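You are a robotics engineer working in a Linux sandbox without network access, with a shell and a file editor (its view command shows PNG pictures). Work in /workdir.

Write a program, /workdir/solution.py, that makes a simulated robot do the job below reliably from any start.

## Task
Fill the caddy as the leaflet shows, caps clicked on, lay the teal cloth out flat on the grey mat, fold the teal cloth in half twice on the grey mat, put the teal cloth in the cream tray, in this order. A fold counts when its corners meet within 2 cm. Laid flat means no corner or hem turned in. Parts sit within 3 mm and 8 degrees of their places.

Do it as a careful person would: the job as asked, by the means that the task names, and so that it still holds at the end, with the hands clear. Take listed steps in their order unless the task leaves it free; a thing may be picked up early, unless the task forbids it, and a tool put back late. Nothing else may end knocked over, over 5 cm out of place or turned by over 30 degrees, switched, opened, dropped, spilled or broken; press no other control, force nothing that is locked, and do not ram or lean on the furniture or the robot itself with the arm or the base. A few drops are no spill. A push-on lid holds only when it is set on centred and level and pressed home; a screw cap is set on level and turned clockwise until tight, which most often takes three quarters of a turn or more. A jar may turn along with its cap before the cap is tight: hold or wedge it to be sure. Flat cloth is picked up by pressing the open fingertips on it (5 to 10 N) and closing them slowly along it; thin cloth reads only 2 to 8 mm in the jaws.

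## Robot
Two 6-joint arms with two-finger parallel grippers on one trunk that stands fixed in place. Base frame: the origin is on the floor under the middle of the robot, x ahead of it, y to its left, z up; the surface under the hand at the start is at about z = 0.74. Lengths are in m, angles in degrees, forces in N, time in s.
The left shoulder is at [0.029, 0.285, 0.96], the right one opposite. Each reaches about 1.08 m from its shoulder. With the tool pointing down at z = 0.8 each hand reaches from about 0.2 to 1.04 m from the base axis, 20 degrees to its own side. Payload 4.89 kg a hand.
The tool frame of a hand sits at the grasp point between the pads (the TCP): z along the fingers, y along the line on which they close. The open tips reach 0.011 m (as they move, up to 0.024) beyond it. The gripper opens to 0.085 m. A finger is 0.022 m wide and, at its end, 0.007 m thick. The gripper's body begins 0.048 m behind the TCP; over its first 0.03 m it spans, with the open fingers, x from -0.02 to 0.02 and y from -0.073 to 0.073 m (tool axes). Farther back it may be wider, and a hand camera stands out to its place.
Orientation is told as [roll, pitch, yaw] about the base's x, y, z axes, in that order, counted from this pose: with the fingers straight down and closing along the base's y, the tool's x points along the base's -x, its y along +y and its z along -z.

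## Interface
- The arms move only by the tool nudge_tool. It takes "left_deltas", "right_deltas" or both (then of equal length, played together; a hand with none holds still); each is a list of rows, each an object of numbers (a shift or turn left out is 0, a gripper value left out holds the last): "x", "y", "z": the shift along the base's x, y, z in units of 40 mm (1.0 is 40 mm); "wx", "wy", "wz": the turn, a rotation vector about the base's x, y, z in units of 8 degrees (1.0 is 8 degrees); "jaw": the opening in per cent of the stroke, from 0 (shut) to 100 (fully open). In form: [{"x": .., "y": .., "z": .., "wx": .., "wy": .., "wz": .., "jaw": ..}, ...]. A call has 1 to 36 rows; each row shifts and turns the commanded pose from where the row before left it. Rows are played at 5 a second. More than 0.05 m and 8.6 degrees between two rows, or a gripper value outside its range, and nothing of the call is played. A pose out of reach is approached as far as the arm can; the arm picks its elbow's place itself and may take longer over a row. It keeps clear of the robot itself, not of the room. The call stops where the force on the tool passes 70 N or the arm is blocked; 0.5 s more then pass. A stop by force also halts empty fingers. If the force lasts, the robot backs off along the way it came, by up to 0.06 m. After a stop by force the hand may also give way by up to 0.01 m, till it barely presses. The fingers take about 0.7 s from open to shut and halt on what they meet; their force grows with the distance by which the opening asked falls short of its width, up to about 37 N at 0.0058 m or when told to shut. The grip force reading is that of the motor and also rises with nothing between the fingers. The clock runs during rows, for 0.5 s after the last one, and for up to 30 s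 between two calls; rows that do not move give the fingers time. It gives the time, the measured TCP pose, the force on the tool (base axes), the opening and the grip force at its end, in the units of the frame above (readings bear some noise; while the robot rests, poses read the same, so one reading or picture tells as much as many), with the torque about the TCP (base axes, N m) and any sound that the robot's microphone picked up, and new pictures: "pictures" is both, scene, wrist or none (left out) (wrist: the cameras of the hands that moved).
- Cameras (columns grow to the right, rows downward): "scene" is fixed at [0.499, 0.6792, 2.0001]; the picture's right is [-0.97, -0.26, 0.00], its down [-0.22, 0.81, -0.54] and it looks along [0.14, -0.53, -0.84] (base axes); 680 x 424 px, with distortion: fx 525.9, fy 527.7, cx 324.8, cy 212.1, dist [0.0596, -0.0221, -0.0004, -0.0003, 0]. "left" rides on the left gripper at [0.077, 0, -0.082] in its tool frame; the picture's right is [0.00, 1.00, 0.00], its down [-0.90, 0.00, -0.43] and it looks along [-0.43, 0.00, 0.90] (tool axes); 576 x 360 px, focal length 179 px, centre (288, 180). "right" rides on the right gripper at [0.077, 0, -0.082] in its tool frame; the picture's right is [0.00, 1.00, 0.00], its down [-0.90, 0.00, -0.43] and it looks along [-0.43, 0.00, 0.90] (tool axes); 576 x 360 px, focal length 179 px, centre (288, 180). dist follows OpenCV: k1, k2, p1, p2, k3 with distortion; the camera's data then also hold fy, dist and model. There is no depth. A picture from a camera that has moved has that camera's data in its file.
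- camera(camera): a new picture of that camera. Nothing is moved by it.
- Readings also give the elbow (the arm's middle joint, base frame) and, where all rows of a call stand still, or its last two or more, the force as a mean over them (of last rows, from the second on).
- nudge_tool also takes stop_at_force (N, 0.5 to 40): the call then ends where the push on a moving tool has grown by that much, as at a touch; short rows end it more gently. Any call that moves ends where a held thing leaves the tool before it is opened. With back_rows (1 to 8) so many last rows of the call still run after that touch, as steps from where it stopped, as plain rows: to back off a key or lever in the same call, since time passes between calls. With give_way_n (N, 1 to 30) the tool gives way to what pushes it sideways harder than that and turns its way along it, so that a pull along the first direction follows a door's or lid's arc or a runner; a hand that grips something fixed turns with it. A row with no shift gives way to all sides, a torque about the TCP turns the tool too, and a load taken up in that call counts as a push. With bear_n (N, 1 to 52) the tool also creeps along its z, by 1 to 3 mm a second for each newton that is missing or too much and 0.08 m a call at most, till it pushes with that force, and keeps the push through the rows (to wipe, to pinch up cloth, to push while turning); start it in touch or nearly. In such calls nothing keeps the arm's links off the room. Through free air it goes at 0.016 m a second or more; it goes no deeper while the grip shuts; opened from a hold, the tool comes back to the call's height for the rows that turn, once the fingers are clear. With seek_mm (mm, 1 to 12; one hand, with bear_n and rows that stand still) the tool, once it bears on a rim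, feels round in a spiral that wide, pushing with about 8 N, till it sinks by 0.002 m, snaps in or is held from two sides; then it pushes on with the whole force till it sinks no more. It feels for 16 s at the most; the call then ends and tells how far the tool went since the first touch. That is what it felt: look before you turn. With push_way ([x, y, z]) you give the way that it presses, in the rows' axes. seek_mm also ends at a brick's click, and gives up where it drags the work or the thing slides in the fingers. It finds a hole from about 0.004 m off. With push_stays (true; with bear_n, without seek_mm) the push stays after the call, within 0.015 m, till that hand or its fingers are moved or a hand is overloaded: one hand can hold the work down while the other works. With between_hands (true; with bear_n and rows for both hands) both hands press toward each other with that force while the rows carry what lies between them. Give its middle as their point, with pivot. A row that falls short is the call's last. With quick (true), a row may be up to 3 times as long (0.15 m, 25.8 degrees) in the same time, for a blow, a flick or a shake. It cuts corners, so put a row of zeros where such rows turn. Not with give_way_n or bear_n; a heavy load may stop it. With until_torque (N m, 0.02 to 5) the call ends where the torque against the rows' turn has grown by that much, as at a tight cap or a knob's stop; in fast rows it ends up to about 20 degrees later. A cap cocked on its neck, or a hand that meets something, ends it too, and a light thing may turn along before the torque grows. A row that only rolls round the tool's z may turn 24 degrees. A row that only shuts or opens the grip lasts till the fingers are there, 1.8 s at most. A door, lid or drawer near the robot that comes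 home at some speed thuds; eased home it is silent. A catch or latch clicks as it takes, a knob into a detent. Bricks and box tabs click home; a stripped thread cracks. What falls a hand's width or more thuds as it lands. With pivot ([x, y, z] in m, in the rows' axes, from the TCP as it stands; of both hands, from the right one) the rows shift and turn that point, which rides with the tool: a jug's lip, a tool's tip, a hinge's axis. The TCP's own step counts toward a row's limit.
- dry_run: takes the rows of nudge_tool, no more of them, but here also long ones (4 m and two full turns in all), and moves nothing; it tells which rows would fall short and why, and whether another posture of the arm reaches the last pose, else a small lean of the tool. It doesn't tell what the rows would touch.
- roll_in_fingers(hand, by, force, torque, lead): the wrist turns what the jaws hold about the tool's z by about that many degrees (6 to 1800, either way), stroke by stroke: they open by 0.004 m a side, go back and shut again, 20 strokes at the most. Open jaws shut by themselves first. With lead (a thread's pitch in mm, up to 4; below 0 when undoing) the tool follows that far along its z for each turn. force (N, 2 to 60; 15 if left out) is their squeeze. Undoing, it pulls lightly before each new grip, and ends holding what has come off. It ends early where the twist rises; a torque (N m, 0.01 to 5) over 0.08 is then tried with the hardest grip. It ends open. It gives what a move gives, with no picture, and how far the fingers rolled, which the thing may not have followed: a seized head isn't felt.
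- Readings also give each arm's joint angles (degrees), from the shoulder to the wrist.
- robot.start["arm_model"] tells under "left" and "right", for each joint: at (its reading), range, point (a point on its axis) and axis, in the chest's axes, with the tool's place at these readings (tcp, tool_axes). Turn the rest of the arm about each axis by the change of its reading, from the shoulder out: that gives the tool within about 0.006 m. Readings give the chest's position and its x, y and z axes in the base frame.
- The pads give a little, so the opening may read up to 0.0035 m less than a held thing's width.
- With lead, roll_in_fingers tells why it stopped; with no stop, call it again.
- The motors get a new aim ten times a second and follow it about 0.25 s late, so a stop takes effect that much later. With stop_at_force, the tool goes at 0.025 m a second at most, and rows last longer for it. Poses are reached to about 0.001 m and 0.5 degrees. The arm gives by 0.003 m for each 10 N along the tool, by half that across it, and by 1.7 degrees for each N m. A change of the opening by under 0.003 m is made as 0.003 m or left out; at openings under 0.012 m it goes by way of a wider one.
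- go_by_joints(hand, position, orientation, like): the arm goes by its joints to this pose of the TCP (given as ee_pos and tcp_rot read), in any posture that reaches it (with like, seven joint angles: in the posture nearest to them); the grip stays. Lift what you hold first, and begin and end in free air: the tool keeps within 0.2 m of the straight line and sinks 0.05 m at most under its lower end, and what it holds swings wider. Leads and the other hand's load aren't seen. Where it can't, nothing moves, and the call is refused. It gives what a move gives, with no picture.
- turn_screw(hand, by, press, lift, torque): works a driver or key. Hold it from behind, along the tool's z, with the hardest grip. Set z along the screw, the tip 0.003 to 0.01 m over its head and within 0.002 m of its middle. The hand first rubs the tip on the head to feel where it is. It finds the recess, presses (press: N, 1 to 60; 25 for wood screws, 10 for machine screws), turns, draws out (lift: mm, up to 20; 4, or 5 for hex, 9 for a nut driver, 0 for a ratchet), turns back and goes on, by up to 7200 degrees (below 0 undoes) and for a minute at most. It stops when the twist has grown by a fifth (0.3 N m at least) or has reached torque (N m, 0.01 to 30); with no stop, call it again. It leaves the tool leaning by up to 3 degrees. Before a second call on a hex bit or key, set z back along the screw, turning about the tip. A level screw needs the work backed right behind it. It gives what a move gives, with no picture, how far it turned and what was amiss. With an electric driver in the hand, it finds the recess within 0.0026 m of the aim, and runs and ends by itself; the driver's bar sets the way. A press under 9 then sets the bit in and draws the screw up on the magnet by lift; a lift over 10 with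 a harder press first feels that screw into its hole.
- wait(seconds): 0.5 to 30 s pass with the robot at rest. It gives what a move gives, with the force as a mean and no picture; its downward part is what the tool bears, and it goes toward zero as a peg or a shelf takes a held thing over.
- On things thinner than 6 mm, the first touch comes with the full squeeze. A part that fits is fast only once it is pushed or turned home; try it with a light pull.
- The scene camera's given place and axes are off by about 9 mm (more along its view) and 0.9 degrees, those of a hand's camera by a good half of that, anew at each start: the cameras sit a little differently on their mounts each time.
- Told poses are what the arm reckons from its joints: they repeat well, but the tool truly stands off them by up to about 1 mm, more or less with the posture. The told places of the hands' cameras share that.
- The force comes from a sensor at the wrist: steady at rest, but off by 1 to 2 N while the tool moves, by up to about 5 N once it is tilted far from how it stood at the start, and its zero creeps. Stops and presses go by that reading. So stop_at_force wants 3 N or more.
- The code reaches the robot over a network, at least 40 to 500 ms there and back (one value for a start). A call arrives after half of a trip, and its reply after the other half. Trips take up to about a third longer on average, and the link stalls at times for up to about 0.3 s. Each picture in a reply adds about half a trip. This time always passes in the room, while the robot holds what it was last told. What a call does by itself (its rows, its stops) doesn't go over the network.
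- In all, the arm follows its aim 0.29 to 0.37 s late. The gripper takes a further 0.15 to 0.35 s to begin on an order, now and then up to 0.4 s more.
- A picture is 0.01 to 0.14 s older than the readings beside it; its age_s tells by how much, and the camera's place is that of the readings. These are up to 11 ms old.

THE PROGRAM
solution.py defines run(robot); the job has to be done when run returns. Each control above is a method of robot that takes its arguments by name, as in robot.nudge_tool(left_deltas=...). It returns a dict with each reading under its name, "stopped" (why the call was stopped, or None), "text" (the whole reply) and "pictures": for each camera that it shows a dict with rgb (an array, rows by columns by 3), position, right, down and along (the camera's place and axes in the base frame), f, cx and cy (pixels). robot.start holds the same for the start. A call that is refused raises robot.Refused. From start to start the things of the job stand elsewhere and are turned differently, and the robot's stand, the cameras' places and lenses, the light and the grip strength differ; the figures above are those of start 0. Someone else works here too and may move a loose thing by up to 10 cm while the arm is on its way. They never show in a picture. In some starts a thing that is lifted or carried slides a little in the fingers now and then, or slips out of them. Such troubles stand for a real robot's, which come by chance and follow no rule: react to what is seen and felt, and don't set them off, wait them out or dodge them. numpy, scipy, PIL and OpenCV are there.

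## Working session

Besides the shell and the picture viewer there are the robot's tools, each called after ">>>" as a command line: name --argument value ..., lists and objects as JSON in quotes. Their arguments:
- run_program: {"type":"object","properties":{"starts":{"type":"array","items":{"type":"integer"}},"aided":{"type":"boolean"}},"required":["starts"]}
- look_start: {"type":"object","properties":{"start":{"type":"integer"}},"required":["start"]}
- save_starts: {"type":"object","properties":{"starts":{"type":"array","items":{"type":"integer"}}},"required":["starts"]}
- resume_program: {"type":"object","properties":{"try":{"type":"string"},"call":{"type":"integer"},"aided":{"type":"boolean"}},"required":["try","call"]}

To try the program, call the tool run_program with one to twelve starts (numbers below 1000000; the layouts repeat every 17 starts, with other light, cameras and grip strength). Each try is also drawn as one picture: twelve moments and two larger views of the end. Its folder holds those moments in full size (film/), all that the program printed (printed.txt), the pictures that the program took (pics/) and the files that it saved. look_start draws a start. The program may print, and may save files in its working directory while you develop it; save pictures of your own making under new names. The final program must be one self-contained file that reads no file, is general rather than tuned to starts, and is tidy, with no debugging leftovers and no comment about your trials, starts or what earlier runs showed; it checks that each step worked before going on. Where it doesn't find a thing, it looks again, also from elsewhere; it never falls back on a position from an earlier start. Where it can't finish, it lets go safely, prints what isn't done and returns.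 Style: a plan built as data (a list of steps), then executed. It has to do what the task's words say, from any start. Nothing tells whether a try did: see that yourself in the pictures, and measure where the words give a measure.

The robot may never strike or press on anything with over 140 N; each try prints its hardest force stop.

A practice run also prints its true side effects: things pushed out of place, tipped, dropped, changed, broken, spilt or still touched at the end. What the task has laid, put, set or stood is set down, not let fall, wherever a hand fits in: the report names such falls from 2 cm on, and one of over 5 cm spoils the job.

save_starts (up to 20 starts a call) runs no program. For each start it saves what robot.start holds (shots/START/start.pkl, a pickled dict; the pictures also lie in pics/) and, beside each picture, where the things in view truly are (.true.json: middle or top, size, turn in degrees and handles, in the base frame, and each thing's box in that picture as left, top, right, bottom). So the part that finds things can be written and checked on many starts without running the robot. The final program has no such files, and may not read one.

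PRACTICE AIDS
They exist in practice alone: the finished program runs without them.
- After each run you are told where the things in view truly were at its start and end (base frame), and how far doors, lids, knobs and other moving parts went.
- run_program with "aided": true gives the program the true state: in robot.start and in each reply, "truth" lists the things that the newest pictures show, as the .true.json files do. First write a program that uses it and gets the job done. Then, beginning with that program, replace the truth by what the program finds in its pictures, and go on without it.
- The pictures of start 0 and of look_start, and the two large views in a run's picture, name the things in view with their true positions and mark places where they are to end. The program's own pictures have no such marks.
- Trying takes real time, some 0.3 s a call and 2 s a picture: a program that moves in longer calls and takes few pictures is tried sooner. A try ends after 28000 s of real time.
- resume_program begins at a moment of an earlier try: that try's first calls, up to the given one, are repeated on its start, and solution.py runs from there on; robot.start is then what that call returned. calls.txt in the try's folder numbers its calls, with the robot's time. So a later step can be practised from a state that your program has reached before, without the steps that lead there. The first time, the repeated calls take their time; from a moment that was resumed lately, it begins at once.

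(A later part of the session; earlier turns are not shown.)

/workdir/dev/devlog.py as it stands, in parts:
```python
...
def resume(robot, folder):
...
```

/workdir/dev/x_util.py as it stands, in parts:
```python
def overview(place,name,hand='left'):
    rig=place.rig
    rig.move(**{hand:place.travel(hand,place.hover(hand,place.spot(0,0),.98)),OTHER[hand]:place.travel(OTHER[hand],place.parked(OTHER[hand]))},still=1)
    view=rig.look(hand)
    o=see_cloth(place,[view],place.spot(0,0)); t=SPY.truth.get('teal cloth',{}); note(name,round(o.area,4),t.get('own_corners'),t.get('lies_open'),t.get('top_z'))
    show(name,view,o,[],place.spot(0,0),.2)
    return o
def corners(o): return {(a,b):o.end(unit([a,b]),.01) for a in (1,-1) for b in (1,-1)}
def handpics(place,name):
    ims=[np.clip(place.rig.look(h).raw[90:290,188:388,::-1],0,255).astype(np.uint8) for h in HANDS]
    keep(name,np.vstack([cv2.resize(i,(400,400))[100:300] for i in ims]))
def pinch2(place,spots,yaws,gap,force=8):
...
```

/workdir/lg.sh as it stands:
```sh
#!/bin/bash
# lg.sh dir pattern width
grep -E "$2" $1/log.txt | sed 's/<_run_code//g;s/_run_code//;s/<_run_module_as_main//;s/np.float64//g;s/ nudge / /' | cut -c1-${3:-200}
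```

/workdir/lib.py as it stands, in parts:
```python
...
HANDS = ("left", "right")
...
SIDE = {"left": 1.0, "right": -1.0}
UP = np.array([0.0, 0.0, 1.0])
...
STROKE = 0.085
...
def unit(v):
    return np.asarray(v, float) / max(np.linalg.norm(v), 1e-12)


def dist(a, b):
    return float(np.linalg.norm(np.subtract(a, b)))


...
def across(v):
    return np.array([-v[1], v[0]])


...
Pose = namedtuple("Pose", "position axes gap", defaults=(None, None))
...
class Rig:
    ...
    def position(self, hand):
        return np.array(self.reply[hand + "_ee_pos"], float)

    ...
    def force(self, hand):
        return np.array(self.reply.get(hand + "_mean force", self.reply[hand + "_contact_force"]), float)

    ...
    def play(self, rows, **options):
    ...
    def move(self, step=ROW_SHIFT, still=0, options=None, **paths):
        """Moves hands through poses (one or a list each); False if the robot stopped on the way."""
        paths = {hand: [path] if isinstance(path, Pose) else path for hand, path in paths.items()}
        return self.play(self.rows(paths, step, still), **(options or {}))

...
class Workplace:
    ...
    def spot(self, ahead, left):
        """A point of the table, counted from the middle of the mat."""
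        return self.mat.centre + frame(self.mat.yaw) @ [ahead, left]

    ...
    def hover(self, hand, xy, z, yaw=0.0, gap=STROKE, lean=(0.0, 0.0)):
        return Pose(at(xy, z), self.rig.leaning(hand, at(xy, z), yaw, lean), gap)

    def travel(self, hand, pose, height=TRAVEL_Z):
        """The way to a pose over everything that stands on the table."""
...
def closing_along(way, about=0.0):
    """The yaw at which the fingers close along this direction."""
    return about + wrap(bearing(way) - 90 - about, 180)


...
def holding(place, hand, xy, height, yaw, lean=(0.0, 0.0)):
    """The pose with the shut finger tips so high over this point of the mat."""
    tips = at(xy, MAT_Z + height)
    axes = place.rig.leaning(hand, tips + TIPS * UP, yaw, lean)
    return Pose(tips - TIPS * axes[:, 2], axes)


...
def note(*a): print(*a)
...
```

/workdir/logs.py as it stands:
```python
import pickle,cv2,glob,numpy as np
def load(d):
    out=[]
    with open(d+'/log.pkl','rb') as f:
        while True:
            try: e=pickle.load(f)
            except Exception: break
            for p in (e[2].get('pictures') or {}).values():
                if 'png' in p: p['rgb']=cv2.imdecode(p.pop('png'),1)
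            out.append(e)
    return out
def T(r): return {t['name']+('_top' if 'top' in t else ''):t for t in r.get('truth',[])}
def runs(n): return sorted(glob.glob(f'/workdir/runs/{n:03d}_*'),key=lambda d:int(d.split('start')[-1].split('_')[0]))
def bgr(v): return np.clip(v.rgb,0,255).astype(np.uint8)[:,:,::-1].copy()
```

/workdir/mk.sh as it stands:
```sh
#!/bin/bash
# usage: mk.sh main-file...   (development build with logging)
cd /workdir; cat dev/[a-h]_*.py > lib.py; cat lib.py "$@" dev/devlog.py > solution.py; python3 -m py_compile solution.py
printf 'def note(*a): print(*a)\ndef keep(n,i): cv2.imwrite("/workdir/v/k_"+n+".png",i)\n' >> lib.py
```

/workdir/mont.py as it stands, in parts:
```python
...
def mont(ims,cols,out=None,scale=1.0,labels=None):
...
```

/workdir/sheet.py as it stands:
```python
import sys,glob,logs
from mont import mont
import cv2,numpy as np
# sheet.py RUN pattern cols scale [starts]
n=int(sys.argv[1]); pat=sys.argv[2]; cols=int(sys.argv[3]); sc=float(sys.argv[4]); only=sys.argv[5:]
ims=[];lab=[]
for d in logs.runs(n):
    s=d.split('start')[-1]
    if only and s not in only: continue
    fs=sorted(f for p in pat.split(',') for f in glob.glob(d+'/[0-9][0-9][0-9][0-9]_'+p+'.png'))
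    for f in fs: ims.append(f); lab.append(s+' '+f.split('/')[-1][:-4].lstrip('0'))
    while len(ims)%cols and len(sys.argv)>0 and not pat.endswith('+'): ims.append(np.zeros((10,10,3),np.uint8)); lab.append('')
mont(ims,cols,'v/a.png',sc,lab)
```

View /workdir/v/a.png

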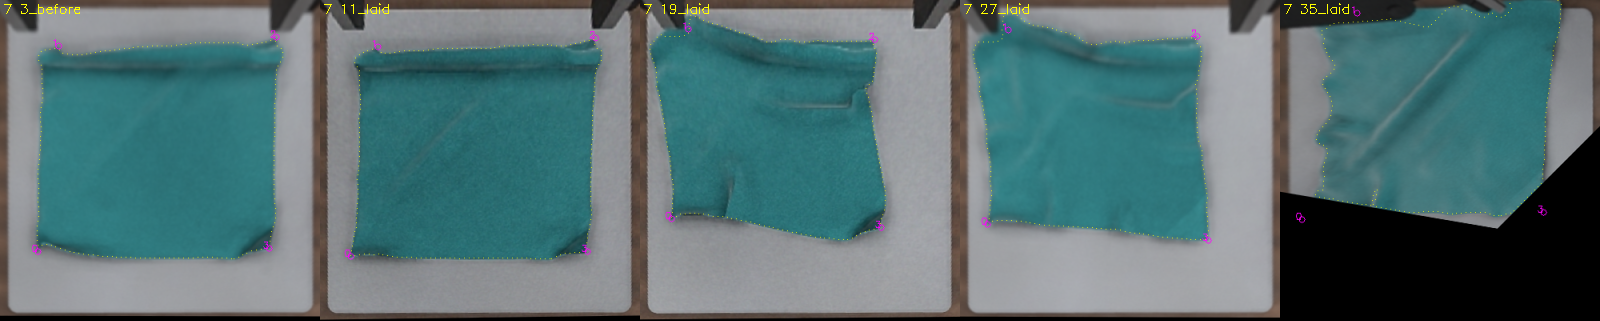

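```bash
cd /workdir && python3 - <<'E'
from mont import *
import logs
L=logs.load('runs/013_start7')
ims=[];lab=[]
for i in (10,11,18,19,21,22,25,26):
    p=list(L[i][2]['pictures'].values())[0]['rgb'][:,:,::-1]
    p=(255*(p/255.)**.7).astype(np.uint8)
    ims.append(cv2.resize(p[150:250,213:363],None,fx=2.6,fy=2.6,interpolation=cv2.INTER_CUBIC)); lab.append(i)
mont(ims,4,'v/a.png',1,lab)
E
```

```text
(no output)
```

View /workdir/v/a.png

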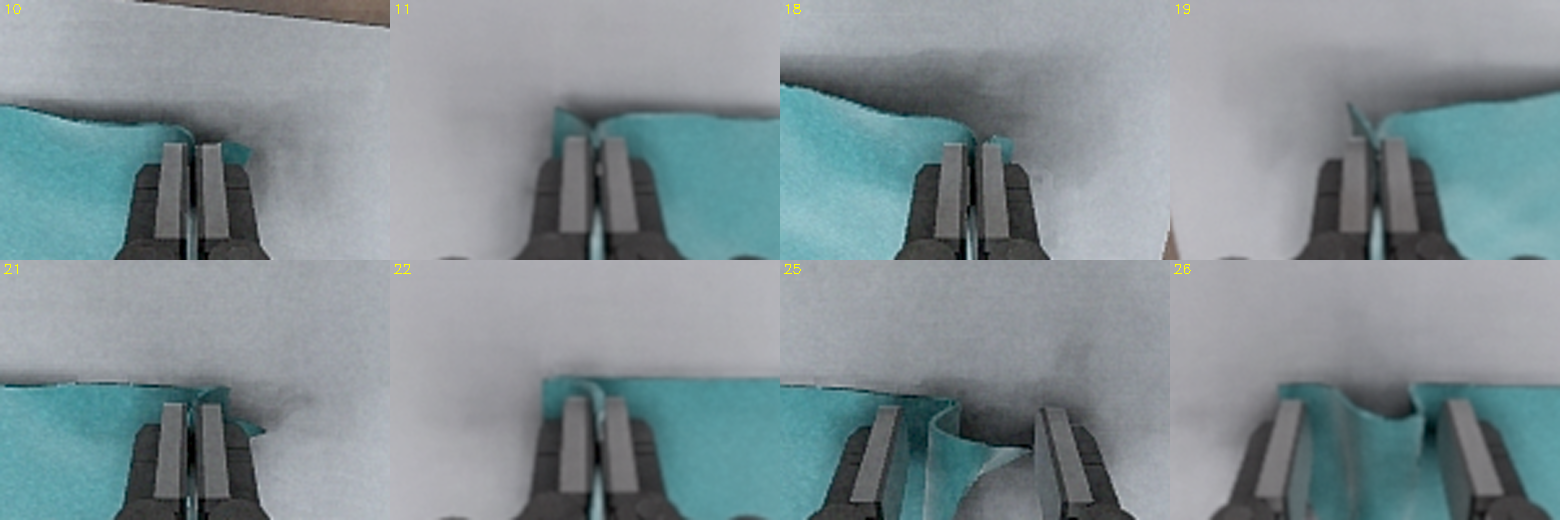

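```bash
cd /workdir && cat > dev/x_c5.py <<'E'
def run(robot):
    place=resume(robot,'008_start7'); rig=place.rig
    o=overview(place,'before','right'); c=corners(o)
    for way,gap,a in ((1,.038,.013),(-1,.038,.013)):
        rig.move(**{h:place.travel(h,place.hover(h,place.spot(0.0,.17*SIDE[h]),.9)) for h in HANDS})
        side=unit(c[way,1].xy-c[way,-1].xy); out=across(side)*-way
        spots={h:c[way,int(SIDE[h])].xy-out*(a+gap/2)-side*SIDE[h]*.014 for h in HANDS}
        pinch2(place,spots,{h:closing_along(out,-90*SIDE[h]) for h in HANDS},gap)
        for h in HANDS:
            for k in range(2):
                if rig.gap(h)<.0006: pinch2(place,{h:spots[h]-out*.004},{h:closing_along(out,-90*SIDE[h])},gap+.008)
        w=dist(*spots.values())
        def both(x,h,w=w): return {hd:holding(place,hd,place.spot(x,w/2*SIDE[hd]),h,-90*SIDE[hd]) for hd in HANDS}
        rig.move(**both(0.0,.2)); rig.move(**both(-.16*way,.31),still=3); note(rig.force('left'),rig.force('right'))
        rig.move(.02,**both(-.16*way,.24)); rig.move(.02,**both(.03*way,.05));rig.move(.015,**both(.085*way,.016),still=1); handpics(place,'low')
        rig.move(.006,**both(.085*way,.003),still=1)
        rig.play({h:[{}]*4 for h in HANDS},bear_n=5,push_way=[0,0,-1]); handpics(place,'down')
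        G=gap+.014
        rig.play({h:[{'x':way*.1}]*3+[{'jaw':100*g/STROKE,'x':way*G/7/2/.04} for g in np.linspace(0,G,8)[1:]]+[{}]*3 for h in HANDS},bear_n=5,push_way=[0,0,-1])
        handpics(place,'open')
        rig.move(.02,**{h:Pose(rig.position(h)+.08*UP) for h in HANDS})
        o=overview(place,'laid'); c=corners(o)
E
./mk.sh dev/x_util.py dev/x_c5.py
```

```text
(no output)
```

>>> resume_program --try "runs/009_start7" --call 102 --aided true

```text
start 7: the program ran to its end; ended at 313 s after 54 calls; force stops 0; side effects: none; picture: runs/016_start7/film.png
truly, at the start (base frame, m): screen spray bottle middle [0.615, -0.355, 0.782], turned -11.0 degrees; alcohol bottle middle [0.666, -0.18, 0.777], turned 173.0 degrees; lens polish bottle middle [0.626, -0.241, 0.773], turned 179.0 degrees; swab tube middle [0.533, -0.264, 0.767], turned -130.0 degrees; air blower middle [0.706, -0.242, 0.781], turned 11.0 degrees; lens brush middle [0.672, -0.407, 0.775], turned -35.0 degrees; cleaning putty pot middle [0.598, -0.175, 0.761], turned -55.0 degrees; blue bottle cap middle [0.645, -0.292, 0.75], turned -116.0 degrees; red bottle cap middle [0.551, -0.386, 0.75], turned -134.0 degrees; green bottle cap middle [0.707, -0.36, 0.75], turned 160.0 degrees; teal cloth middle [0.618, 0.364, 0.759], its own corners [[0.577, 0.454, 0.775], [0.615, 0.402, 0.741], [0.693, 0.324, 0.741], [0.624, 0.435, 0.76]], 24% lying open; grey mat top [0.733, 0.065, 0.742], turned -90.0 degrees; cream tray top [0.875, 0.391, 0.744], turned -86.0 degrees; cleaning caddy middle [0.816, -0.275, 0.75], turned -90.0 degrees; cream tray middle [0.875, 0.391, 0.751], turned -86.0 degrees
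truly, at the end (base frame, m): screen spray bottle middle [0.615, -0.355, 0.782], turned -11.0 degrees; alcohol bottle middle [0.669, -0.167, 0.777], turned 169.0 degrees; lens polish bottle middle [0.626, -0.241, 0.773], turned 179.0 degrees; swab tube middle [0.533, -0.264, 0.767], turned -130.0 degrees; air blower middle [0.706, -0.242, 0.781], turned 11.0 degrees; lens brush middle [0.672, -0.407, 0.775], turned -35.0 degrees; cleaning putty pot middle [0.598, -0.175, 0.761], turned -55.0 degrees; blue bottle cap middle [0.645, -0.292, 0.75], turned -116.0 degrees; red bottle cap middle [0.551, -0.386, 0.75], turned -134.0 degrees; green bottle cap middle [0.707, -0.36, 0.75], turned 160.0 degrees; teal cloth middle [0.727, 0.065, 0.745], its own corners [[0.58, 0.197, 0.743], [0.852, 0.212, 0.76], [0.868, -0.079, 0.756], [0.622, -0.039, 0.743]], 85% lying open; grey mat top [0.733, 0.065, 0.742], turned -90.0 degrees; cream tray top [0.875, 0.391, 0.744], turned -86.0 degrees; cleaning caddy middle [0.816, -0.275, 0.75], turned -90.0 degrees; leaflet middle [1.044, -0.098, 0.873], turned -100.0 degrees; cream tray middle [0.875, 0.391, 0.751], turned -86.0 degrees
real 204
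```

```bash
cd /workdir && ./lg.sh runs/016_start7 "^# [1-9]|stopped" 230; python3 sheet.py 16 'low,down,open,laid' 4 1
```

```text
# 3 before 0.071 [[0.598, 0.198, 0.768], [0.808, 0.224, 0.748], [0.841, -0.062, 0.743], [0.621, -0.056, 0.745]] 0.81 0.78
# 9 gaps [0.0019, 0.0019]
# 11 [-0.42 -0.31  0.23] [-0.58  0.13  0.23]
# 26 laid 0.0761 [[0.581, 0.199, 0.757], [0.846, 0.183, 0.743], [0.841, -0.078, 0.743], [0.606, -0.074, 0.768]] 0.84 0.768
32 278.4 pinch2  L [0.6168, 0.194, 0.7784] [0.0, 0.4, -86.5] F[-0.2, -0.6, 0.4] g0.0 26.4 R [0.633, -0.0652, 0.7788] [-0.1, 0.2, 93.7] F[-0.2, 0.3, 0.0] g0.0025 34.4 stopped in row 4 (left hand): the held thing left the tool; the 
# 32 gaps [0.0, 0.0025]
# 37 gaps [0.0025]
# 39 [ 0.   -1.26  0.92] [0.03 0.14 0.24]
# 54 laid 0.076 [[0.58, 0.197, 0.743], [0.852, 0.212, 0.76], [0.868, -0.079, 0.756], [0.622, -0.039, 0.743]] 0.85 0.764
```

View /workdir/v/a.png

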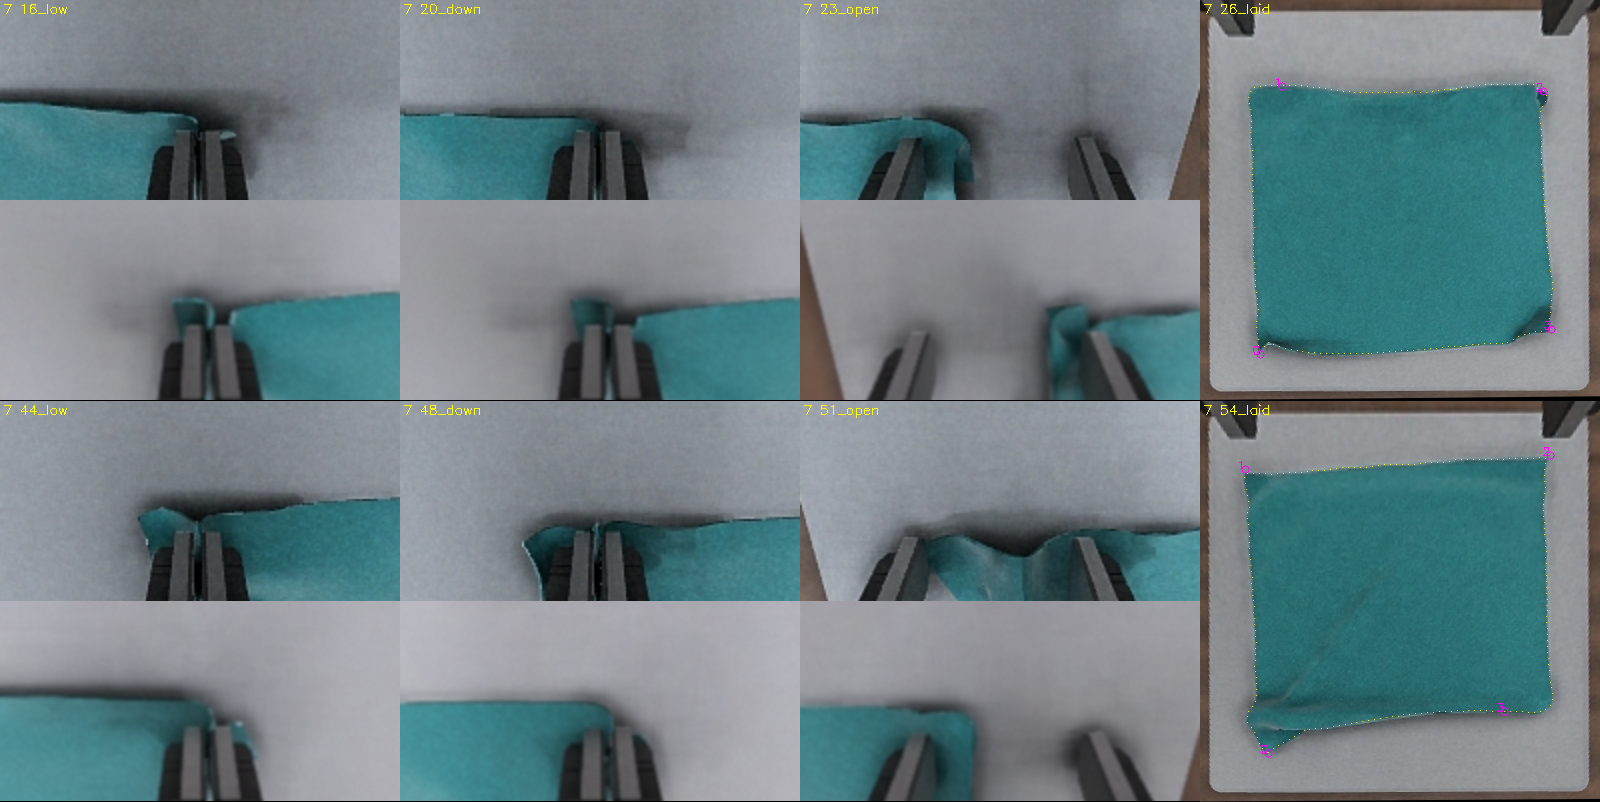

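```bash
cd /workdir; cat mk.sh; wc -l dev/*.py; cat dev/a_geom.py dev/b_view.py
```

```text
#!/bin/bash
# usage: mk.sh main-file...   (development build with logging)
cd /workdir; cat dev/[a-h]_*.py > lib.py; cat lib.py "$@" dev/devlog.py > solution.py; python3 -m py_compile solution.py
printf 'def note(*a): print(*a)\ndef keep(n,i): cv2.imwrite("/workdir/v/k_"+n+".png",i)\n' >> lib.py
  113 dev/a_geom.py
  238 dev/b_view.py
   98 dev/c_rig.py
  222 dev/d_parts.py
   66 dev/devlog.py
   18 dev/e1.py
   23 dev/e2.py
   76 dev/e_room.py
  211 dev/f_caddy.py
   64 dev/g_cloth.py
   49 dev/h_handle.py
   56 dev/lib0.py
   56 dev/x_c1.py
   24 dev/x_c2.py
   28 dev/x_c3.py
   36 dev/x_c4.py
   22 dev/x_c5.py
   15 dev/x_c6.py
    9 dev/x_caddy.py
   18 dev/x_cal.py
   21 dev/x_util.py
 1463 total
"""Fills the cleaning caddy, then spreads the teal cloth, folds it twice and puts it in the tray."""
from collections import namedtuple

import cv2
import numpy as np
from scipy import ndimage
from scipy.optimize import least_squares
from scipy.spatial.transform import Rotation

HANDS = ("left", "right")
OTHER = {"left": "right", "right": "left"}
SIDE = {"left": 1.0, "right": -1.0}
UP = np.array([0.0, 0.0, 1.0])
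FINGERS_DOWN = np.diag([-1.0, 1.0, -1.0])
STROKE = 0.085

TABLE_Z = 0.74
MAT_SIDE, MAT_Z = 0.38, TABLE_Z + 0.002


class Failed(Exception):
    """A step can't be finished."""


# ---------------------------------------------------------------- geometry

def unit(v):
    return np.asarray(v, float) / max(np.linalg.norm(v), 1e-12)


def dist(a, b):
    return float(np.linalg.norm(np.subtract(a, b)))


def at(xy, z):
    return np.array([xy[0], xy[1], z], float)


def heading(degrees):
    return np.array([np.cos(np.radians(degrees)), np.sin(np.radians(degrees))])


def frame(degrees):
    return np.column_stack([heading(degrees), heading(degrees + 90)])


def bearing(v):
    return float(np.degrees(np.arctan2(v[1], v[0])))


def wrap(degrees, period=360.0):
    return (degrees + period / 2) % period - period / 2


def across(v):
    return np.array([-v[1], v[0]])


def turn(rotvec_degrees):
    return Rotation.from_rotvec(rotvec_degrees, degrees=True).as_matrix()


def rotvec(matrix):
    return Rotation.from_matrix(matrix).as_rotvec(degrees=True)


def down(yaw=0.0, lean=(0.0, 0.0)):
    """Tool axes with the fingers down; lean is the way they point off plumb, its length in degrees."""
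    return turn([lean[1], -lean[0], 0.0]) @ turn(yaw * UP) @ FINGERS_DOWN


def tip_reach(gap):
    """How far the finger tips stand beyond the TCP at this opening."""
    link = 0.0572
    return 0.024 - link + np.sqrt(link ** 2 - (gap / 2 - 0.005) ** 2)


class ArmModel:
    """Kinematics of one arm, to tell beforehand which poses it reaches."""

    def __init__(self, model, chest_position, chest_axes):
        chest = np.array(chest_axes, float).T
        self.used = [i for i, axis in enumerate(model["axis"]) if np.any(axis)]
        self.zero = np.array(model["at"])[self.used]
        self.range = np.array(model["range"])[self.used]
        self.points = np.array(model["point"])[self.used] @ chest.T + chest_position
        self.axes = np.array(model["axis"])[self.used] @ chest.T
        self.tcp = chest @ model["tcp"] + chest_position
        self.tool = chest @ np.array(model["tool_axes"]).T

    def forward(self, joints):
        rotation, shift, axes, points = np.eye(3), np.zeros(3), [], []
        for step, axis, point in zip(turn(self.axes * (joints - self.zero)[:, None]), self.axes, self.points):
            axes.append(rotation @ axis)
            points.append(rotation @ point + shift)
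            shift = shift + rotation @ (point - step @ point)
            rotation = rotation @ step
        return rotation @ self.tcp + shift, rotation @ self.tool, np.array(axes), np.array(points)

    def solve(self, position, axes, joints):
        """Joint angles for the pose, near the given ones; None if it is out of easy reach."""
        for _ in range(40):
            tcp, tool, joint_axes, points = self.forward(joints)
            error = np.r_[position - tcp, 0.3 * np.radians(rotvec(axes @ tool.T))]
            if np.linalg.norm(error) < 3e-4:
                within = np.all((joints > self.range[:, 0] + 3) & (joints < self.range[:, 1] - 3))
                return joints if within and joints[2] > 16 and 20 < joints[4] < 160 else None
            jacobian = np.vstack([np.cross(joint_axes, tcp - points).T, 0.3 * joint_axes.T])
            step = np.degrees(np.linalg.solve(jacobian.T @ jacobian + 1e-4 * np.eye(6), jacobian.T @ error))
            joints = joints + step * min(1.0, 20 / np.abs(step).max())
        return None


# ---------------------------------------------------------------- pictures

MAT_GREY = np.array([160.0, 162.0, 166.0])
# Hue, half its range, and the saturation from which it counts.
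HUES = {"red": (0, 12, 0.5), "orange": (24, 12, 0.58), "yellow": (50, 15, 0.48), "green": (128, 32, 0.3),
        "teal": (183, 13, 0.26), "blue": (222, 20, 0.36), "purple": (278, 32, 0.3)}


def ramp(value, zero, one):
    return np.clip((value - zero) / (one - zero), 0, 1)


def disc(radius):
    y, x = np.mgrid[-int(radius):int(radius) + 1, -int(radius):int(radius) + 1]
    return (np.hypot(x, y) <= radius).astype(np.uint8)


class Camera:
    """What has been learnt of a camera: how it really sits on its mount, and its colour cast."""

    def __init__(self):
        self.mount = np.zeros(6)
        self.gain = np.ones(3)


class View:
    """One picture, with the means to go between its pixels and the base frame."""

    def __init__(self, picture, camera, gap=None):
        self.raw = np.asarray(picture["rgb"], np.float32)
        self.camera = camera
        self.told_axes = Rotation.from_matrix(
            np.column_stack([picture["right"], picture["down"], picture["along"]])).as_matrix()
        self.told_origin = np.array(picture["position"], float)
        self.focal = np.array([picture["f"], picture.get("fy", picture["f"])])
        self.centre = np.array([picture["cx"], picture["cy"]]) - 0.5
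        self.radial = np.asarray(picture.get("dist", np.zeros(5)))[:2]
        self.gap = gap
        self.clear = np.ones(self.raw.shape[:2], np.float32)
        self.refresh()

    def refresh(self):
        self.axes, self.origin = self.pose(self.camera.mount)
        self.rgb = self.raw * self.camera.gain.astype(np.float32)
        self.colours = {}
        if self.gap is not None:
            self.hide_gripper(self.gap)

    def pose(self, mount):
        return self.told_axes @ turn(mount[3:]), self.told_origin + self.told_axes @ mount[:3]

    def hide_gripper(self, gap):
        """Marks the pixels that a hand's own gripper may cover."""
        to_camera = np.array([[0.0, 1.0, 0.0], [-0.903, 0.0, -0.43], [-0.43, 0.0, 0.903]])
        half, tip, mount = gap / 2, tip_reach(gap), self.camera.mount
        boxes = [((-0.022, 0.022), (-0.04, 0.04), (-0.075, -0.046))]
        for s in (-1, 1):
            boxes.append(((-0.011, 0.011), (s * half, s * (half + 0.007)), (tip - 0.04, tip - 0.003)))
            boxes.append(((-0.008, 0.008), (s * half, s * (half + 0.014)), (tip - 0.04, tip - 0.012)))
            boxes.append(((-0.014, 0.014), (s * 0.7 * half, s * (half + 0.028)), (-0.06, tip - 0.041)))
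        covered = np.zeros(self.raw.shape[:2], np.uint8)
        for box in boxes:
            corners = np.array(np.meshgrid(*box)).reshape(3, -1).T
            q = ((corners - [0.077, 0.0, -0.082]) @ to_camera.T - mount[:3]) @ turn(mount[3:])
            pixels = q[:, :2] / q[:, 2:] * self.focal + self.centre
            cv2.fillConvexPoly(covered, cv2.convexHull(np.round(pixels).astype(np.int32)), 1)
        self.clear = 1 - cv2.dilate(covered, disc(3 if mount.any() else 18)).astype(np.float32)

    def colour(self, name):
        """How surely each pixel has this colour, from 0 to 1."""
        if name not in self.colours:
            hue, saturation, value = cv2.split(cv2.cvtColor(cv2.GaussianBlur(self.rgb, (0, 0), 0.5), cv2.COLOR_RGB2HSV))
            if name == "pale":
                likeness = ramp(saturation, 0.26, 0.14) * ramp(value, 70, 100)
            elif name == "wood":
                likeness = ramp(np.abs(wrap(hue - 18)), 25, 15) * ramp(saturation, 0.18, 0.26) * ramp(value, 35, 55)
            elif name == "edge":
                likeness = ramp(cv2.morphologyEx(np.log(value * (1 - saturation) + 10), cv2.MORPH_GRADIENT, disc(1)), 0.04, 0.2)
            else:
                middle, width, least = HUES[name]
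                likeness = (ramp(np.abs(wrap(hue - middle)), 1.3 * width, 0.7 * width)
                            * ramp(saturation, least - 0.09, least + 0.09) * ramp(saturation * value, 8, 20))
            self.colours[name] = likeness.astype(np.float32)
        return self.colours[name]

    def project(self, points, mount=None):
        axes, origin = (self.axes, self.origin) if mount is None else self.pose(mount)
        q = (np.asarray(points) - origin) @ axes
        flat = q[..., :2] / np.maximum(q[..., 2:], 1e-4)
        r2 = np.minimum((flat ** 2).sum(-1, keepdims=True), 1.5)
        return flat * (1 + self.radial[0] * r2 + self.radial[1] * r2 ** 2) * self.focal + self.centre

    def rays(self, pixels, mount=None):
        axes = self.axes if mount is None else self.pose(mount)[0]
        flat = (np.asarray(pixels, float) - self.centre) / self.focal
        r2 = (flat ** 2).sum(-1, keepdims=True)
        flat = flat / (1 + self.radial[0] * r2 + self.radial[1] * r2 ** 2)
        return np.concatenate([flat, np.ones_like(r2)], -1) @ axes.T

    def on_plane(self, pixels, z, mount=None):
        origin = self.origin if mount is None else self.pose(mount)[1]
        rays = self.rays(pixels, mount)
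        return (origin + rays * (z - origin[2]) / np.minimum(rays[..., 2:], -1e-6))[..., :2]

    def sample(self, pixels, image=None):
        """The image (the colours, if none is given) at these pixels; zero outside the picture."""
        image = self.rgb if image is None else image
        flat = np.clip(pixels, -9, 9999).reshape(-1, 2).astype(np.float32)
        padded = np.pad(flat, ((0, -len(flat) % 1024), (0, 0))).reshape(-1, 1024, 2)
        values = cv2.remap(image, padded, None, cv2.INTER_LINEAR)
        return values.reshape(-1, *image.shape[2:])[:len(flat)].reshape(pixels.shape[:-1] + image.shape[2:])

    def sees(self, pixels):
        return self.sample(pixels, self.clear) > 0.99


class Grid:
    """A rectangle of the table as a raster: rows run along x, columns along y."""

    def __init__(self, low, high, cell):
        self.low, self.cell = np.array(low, float), cell
        self.xy = np.stack(np.meshgrid(np.arange(low[0], high[0], cell), np.arange(low[1], high[1], cell),
                                       indexing="ij"), -1)

    def pixels(self, view, z):
        return view.project(lifted(self.xy, z))

    def best(self, score):
        return self.xy[np.unravel_index(np.argmax(score), score.shape)].copy()

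    def index(self, xy):
        return (np.asarray(xy) - self.low) / self.cell

    def read(self, image, xy):
        return ndimage.map_coordinates(np.asarray(image, np.float32), np.moveaxis(self.index(xy), -1, 0), order=1)


def lifted(xy, z):
    return np.concatenate([xy, np.broadcast_to(z, xy.shape[:-1])[..., None]], -1)


def square_outline(centre, yaw, side, count, margin):
    """Points along the four sides of a square, and the outward direction at each."""
    normals = np.repeat([heading(yaw + 90 * k) for k in range(4)], count, 0)
    along = np.tile(np.linspace(-1, 1, count) * (side / 2 - margin), 4)[:, None]
    return centre + normals * side / 2 + along * normals[:, ::-1] * [-1, 1], normals


def square_search(grid, image, side, band):
    """Centre, yaw and contrast of the square that is highest in the image just inside its edge, against outside."""
    reach = int(0.75 * side / grid.cell) + int(band / grid.cell) + 1
    offsets = np.stack(np.mgrid[-reach:reach + 1, -reach:reach + 1], -1) * grid.cell
    found = []
    for yaw in np.arange(-45, 45, 3.0):
        edge = np.maximum(np.abs(offsets @ heading(yaw)), np.abs(offsets @ heading(yaw + 90))) - side / 2
        inside, outside = (edge < 0) & (edge > -band), (edge > 0) & (edge < band)
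        kernel = (inside / inside.sum() - outside / outside.sum()).astype(np.float32)
        score = cv2.filter2D(image.astype(np.float32), -1, kernel, borderType=cv2.BORDER_CONSTANT)
        found.append((score.max(), yaw, grid.best(score)))
    contrast, yaw, centre = max(found, key=lambda f: f[0])
    return centre, yaw, contrast


def edge_pixels(view, image, points, normals, reach):
    """Where the image falls most steeply on the way outward through each point: pixels, and by how much it falls."""
    start = view.project(points)
    way = view.project(points + normals * 1e-3) - start
    span = np.clip(np.linalg.norm(way, axis=-1, keepdims=True) * reach / 1e-3, 2.0, 25.0)
    way = way / np.maximum(np.linalg.norm(way, axis=-1, keepdims=True), 1e-9)
    pixels = start[:, None] + (np.linspace(-1, 1, 41) * span)[..., None] * way[:, None]
    fall = view.sample(pixels - 0.8 * way[:, None], image) - view.sample(pixels + 0.8 * way[:, None], image)
    top = fall.max(1, keepdims=True)
    peak = np.argmax(fall, 1)
    close = np.abs(np.arange(41) - peak[:, None]) * span / 20 < 1.8
    weight = np.clip(fall - 0.6 * top, 0, None) * close + 1e-9
    found = (pixels * weight[..., None]).sum(1) / weight.sum(1, keepdims=True)
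    seen = view.sees(found - 3 * way) & view.sees(found + 3 * way) & (peak > 0) & (peak < 40)
    return found, np.where(seen, top[:, 0], 0.0), way


def warmth(rgb):
    return (rgb[..., 0] - rgb[..., 2]) / (rgb[..., 0] + rgb[..., 2] + 10)


Square = namedtuple("Square", "centre yaw")


def find_mat(views):
    """The grey mat, roughly: a square of its size that is paler and cooler than the wood around it."""
    grid = Grid((0.1, -0.9), (1.4, 0.9), 0.005)
    total, count = 0.0, 0.0
    for view in views:
        pixels = grid.pixels(view, MAT_Z)
        rgb, seen = view.sample(pixels), view.sees(pixels)
        wood = np.clip((warmth(rgb) - 0.08) / 0.08, 0, 1)
        pale = np.clip((rgb.min(-1) - 90) / 30, 0, 1) * (1 - wood)
        total, count = total + (pale - wood) * seen, count + seen
    centre, yaw, contrast = square_search(grid, total / np.maximum(count, 1), MAT_SIDE, 0.025)
    return Square(centre, yaw) if contrast > 0.7 else None


def calibrate(camera, views, mat):
    """Fits the camera's mount and the mat's place to the mat's edges in several views; None if they don't agree."""
    values = np.r_[camera.mount, mat.centre, mat.yaw, MAT_SIDE]
    spread = np.r_[[0.006] * 3, [0.8] * 3]
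    for reach, tolerance in ((0.03, 3.0), (0.012, 0.7), (0.004, 0.3), (0.003, 0.2)):
        points, normals = square_outline(values[6:8], values[8], values[9], 60, 0.025)
        sides, edges = np.repeat(np.arange(4), 60), []
        for view in views:
            found, fall, way = edge_pixels(view, view.rgb[..., 2].copy(), lifted(points, MAT_Z), lifted(normals, 0), reach)
            inner, outer = view.sample(found - 3 * way), view.sample(found + 3 * way)
            good = (fall > 20) & (warmth(outer) - warmth(inner) > 0.1) & (inner.min(1) > 90)
            size = np.linalg.norm(view.on_plane(found + way, MAT_Z) - view.on_plane(found, MAT_Z), axis=1)
            edges.append((view, found[good], sides[good], size[good]))

        def misfit(v):
            outward = np.array([heading(v[8] + 90 * k) for k in range(4)])
            off = [(((view.on_plane(found, MAT_Z, v[:6]) - v[6:8]) * outward[side]).sum(1) - v[9] / 2) / size
                   for view, found, side, size in edges]
            return np.concatenate(off + [0.2 * v[:6] / spread, [0.2 * (v[9] - MAT_SIDE) / 0.001]])

        fit = least_squares(misfit, values, loss="cauchy", f_scale=tolerance, x_scale=np.r_[spread, 0.01, 0.01, 1, 0.01])
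        values = fit.x
        camera.mount = values[:6]
        for view in views:
            view.refresh()
    if np.sum(np.abs(fit.fun) < 0.4) < 80 * len(views):
        camera.mount = np.zeros(6)
        return None
    inside = lifted(square_outline(values[6:8], values[8], 0.6 * MAT_SIDE, 30, 0)[0], MAT_Z)
    greys = np.vstack([v.sample(v.project(inside), v.raw)[v.sees(v.project(inside))] for v in views])
    camera.gain = MAT_GREY / np.median(greys, 0)
    for view in views:
        view.refresh()
    calibrate.fit = fit  #DEV
    return Square(values[6:8], values[8])
```

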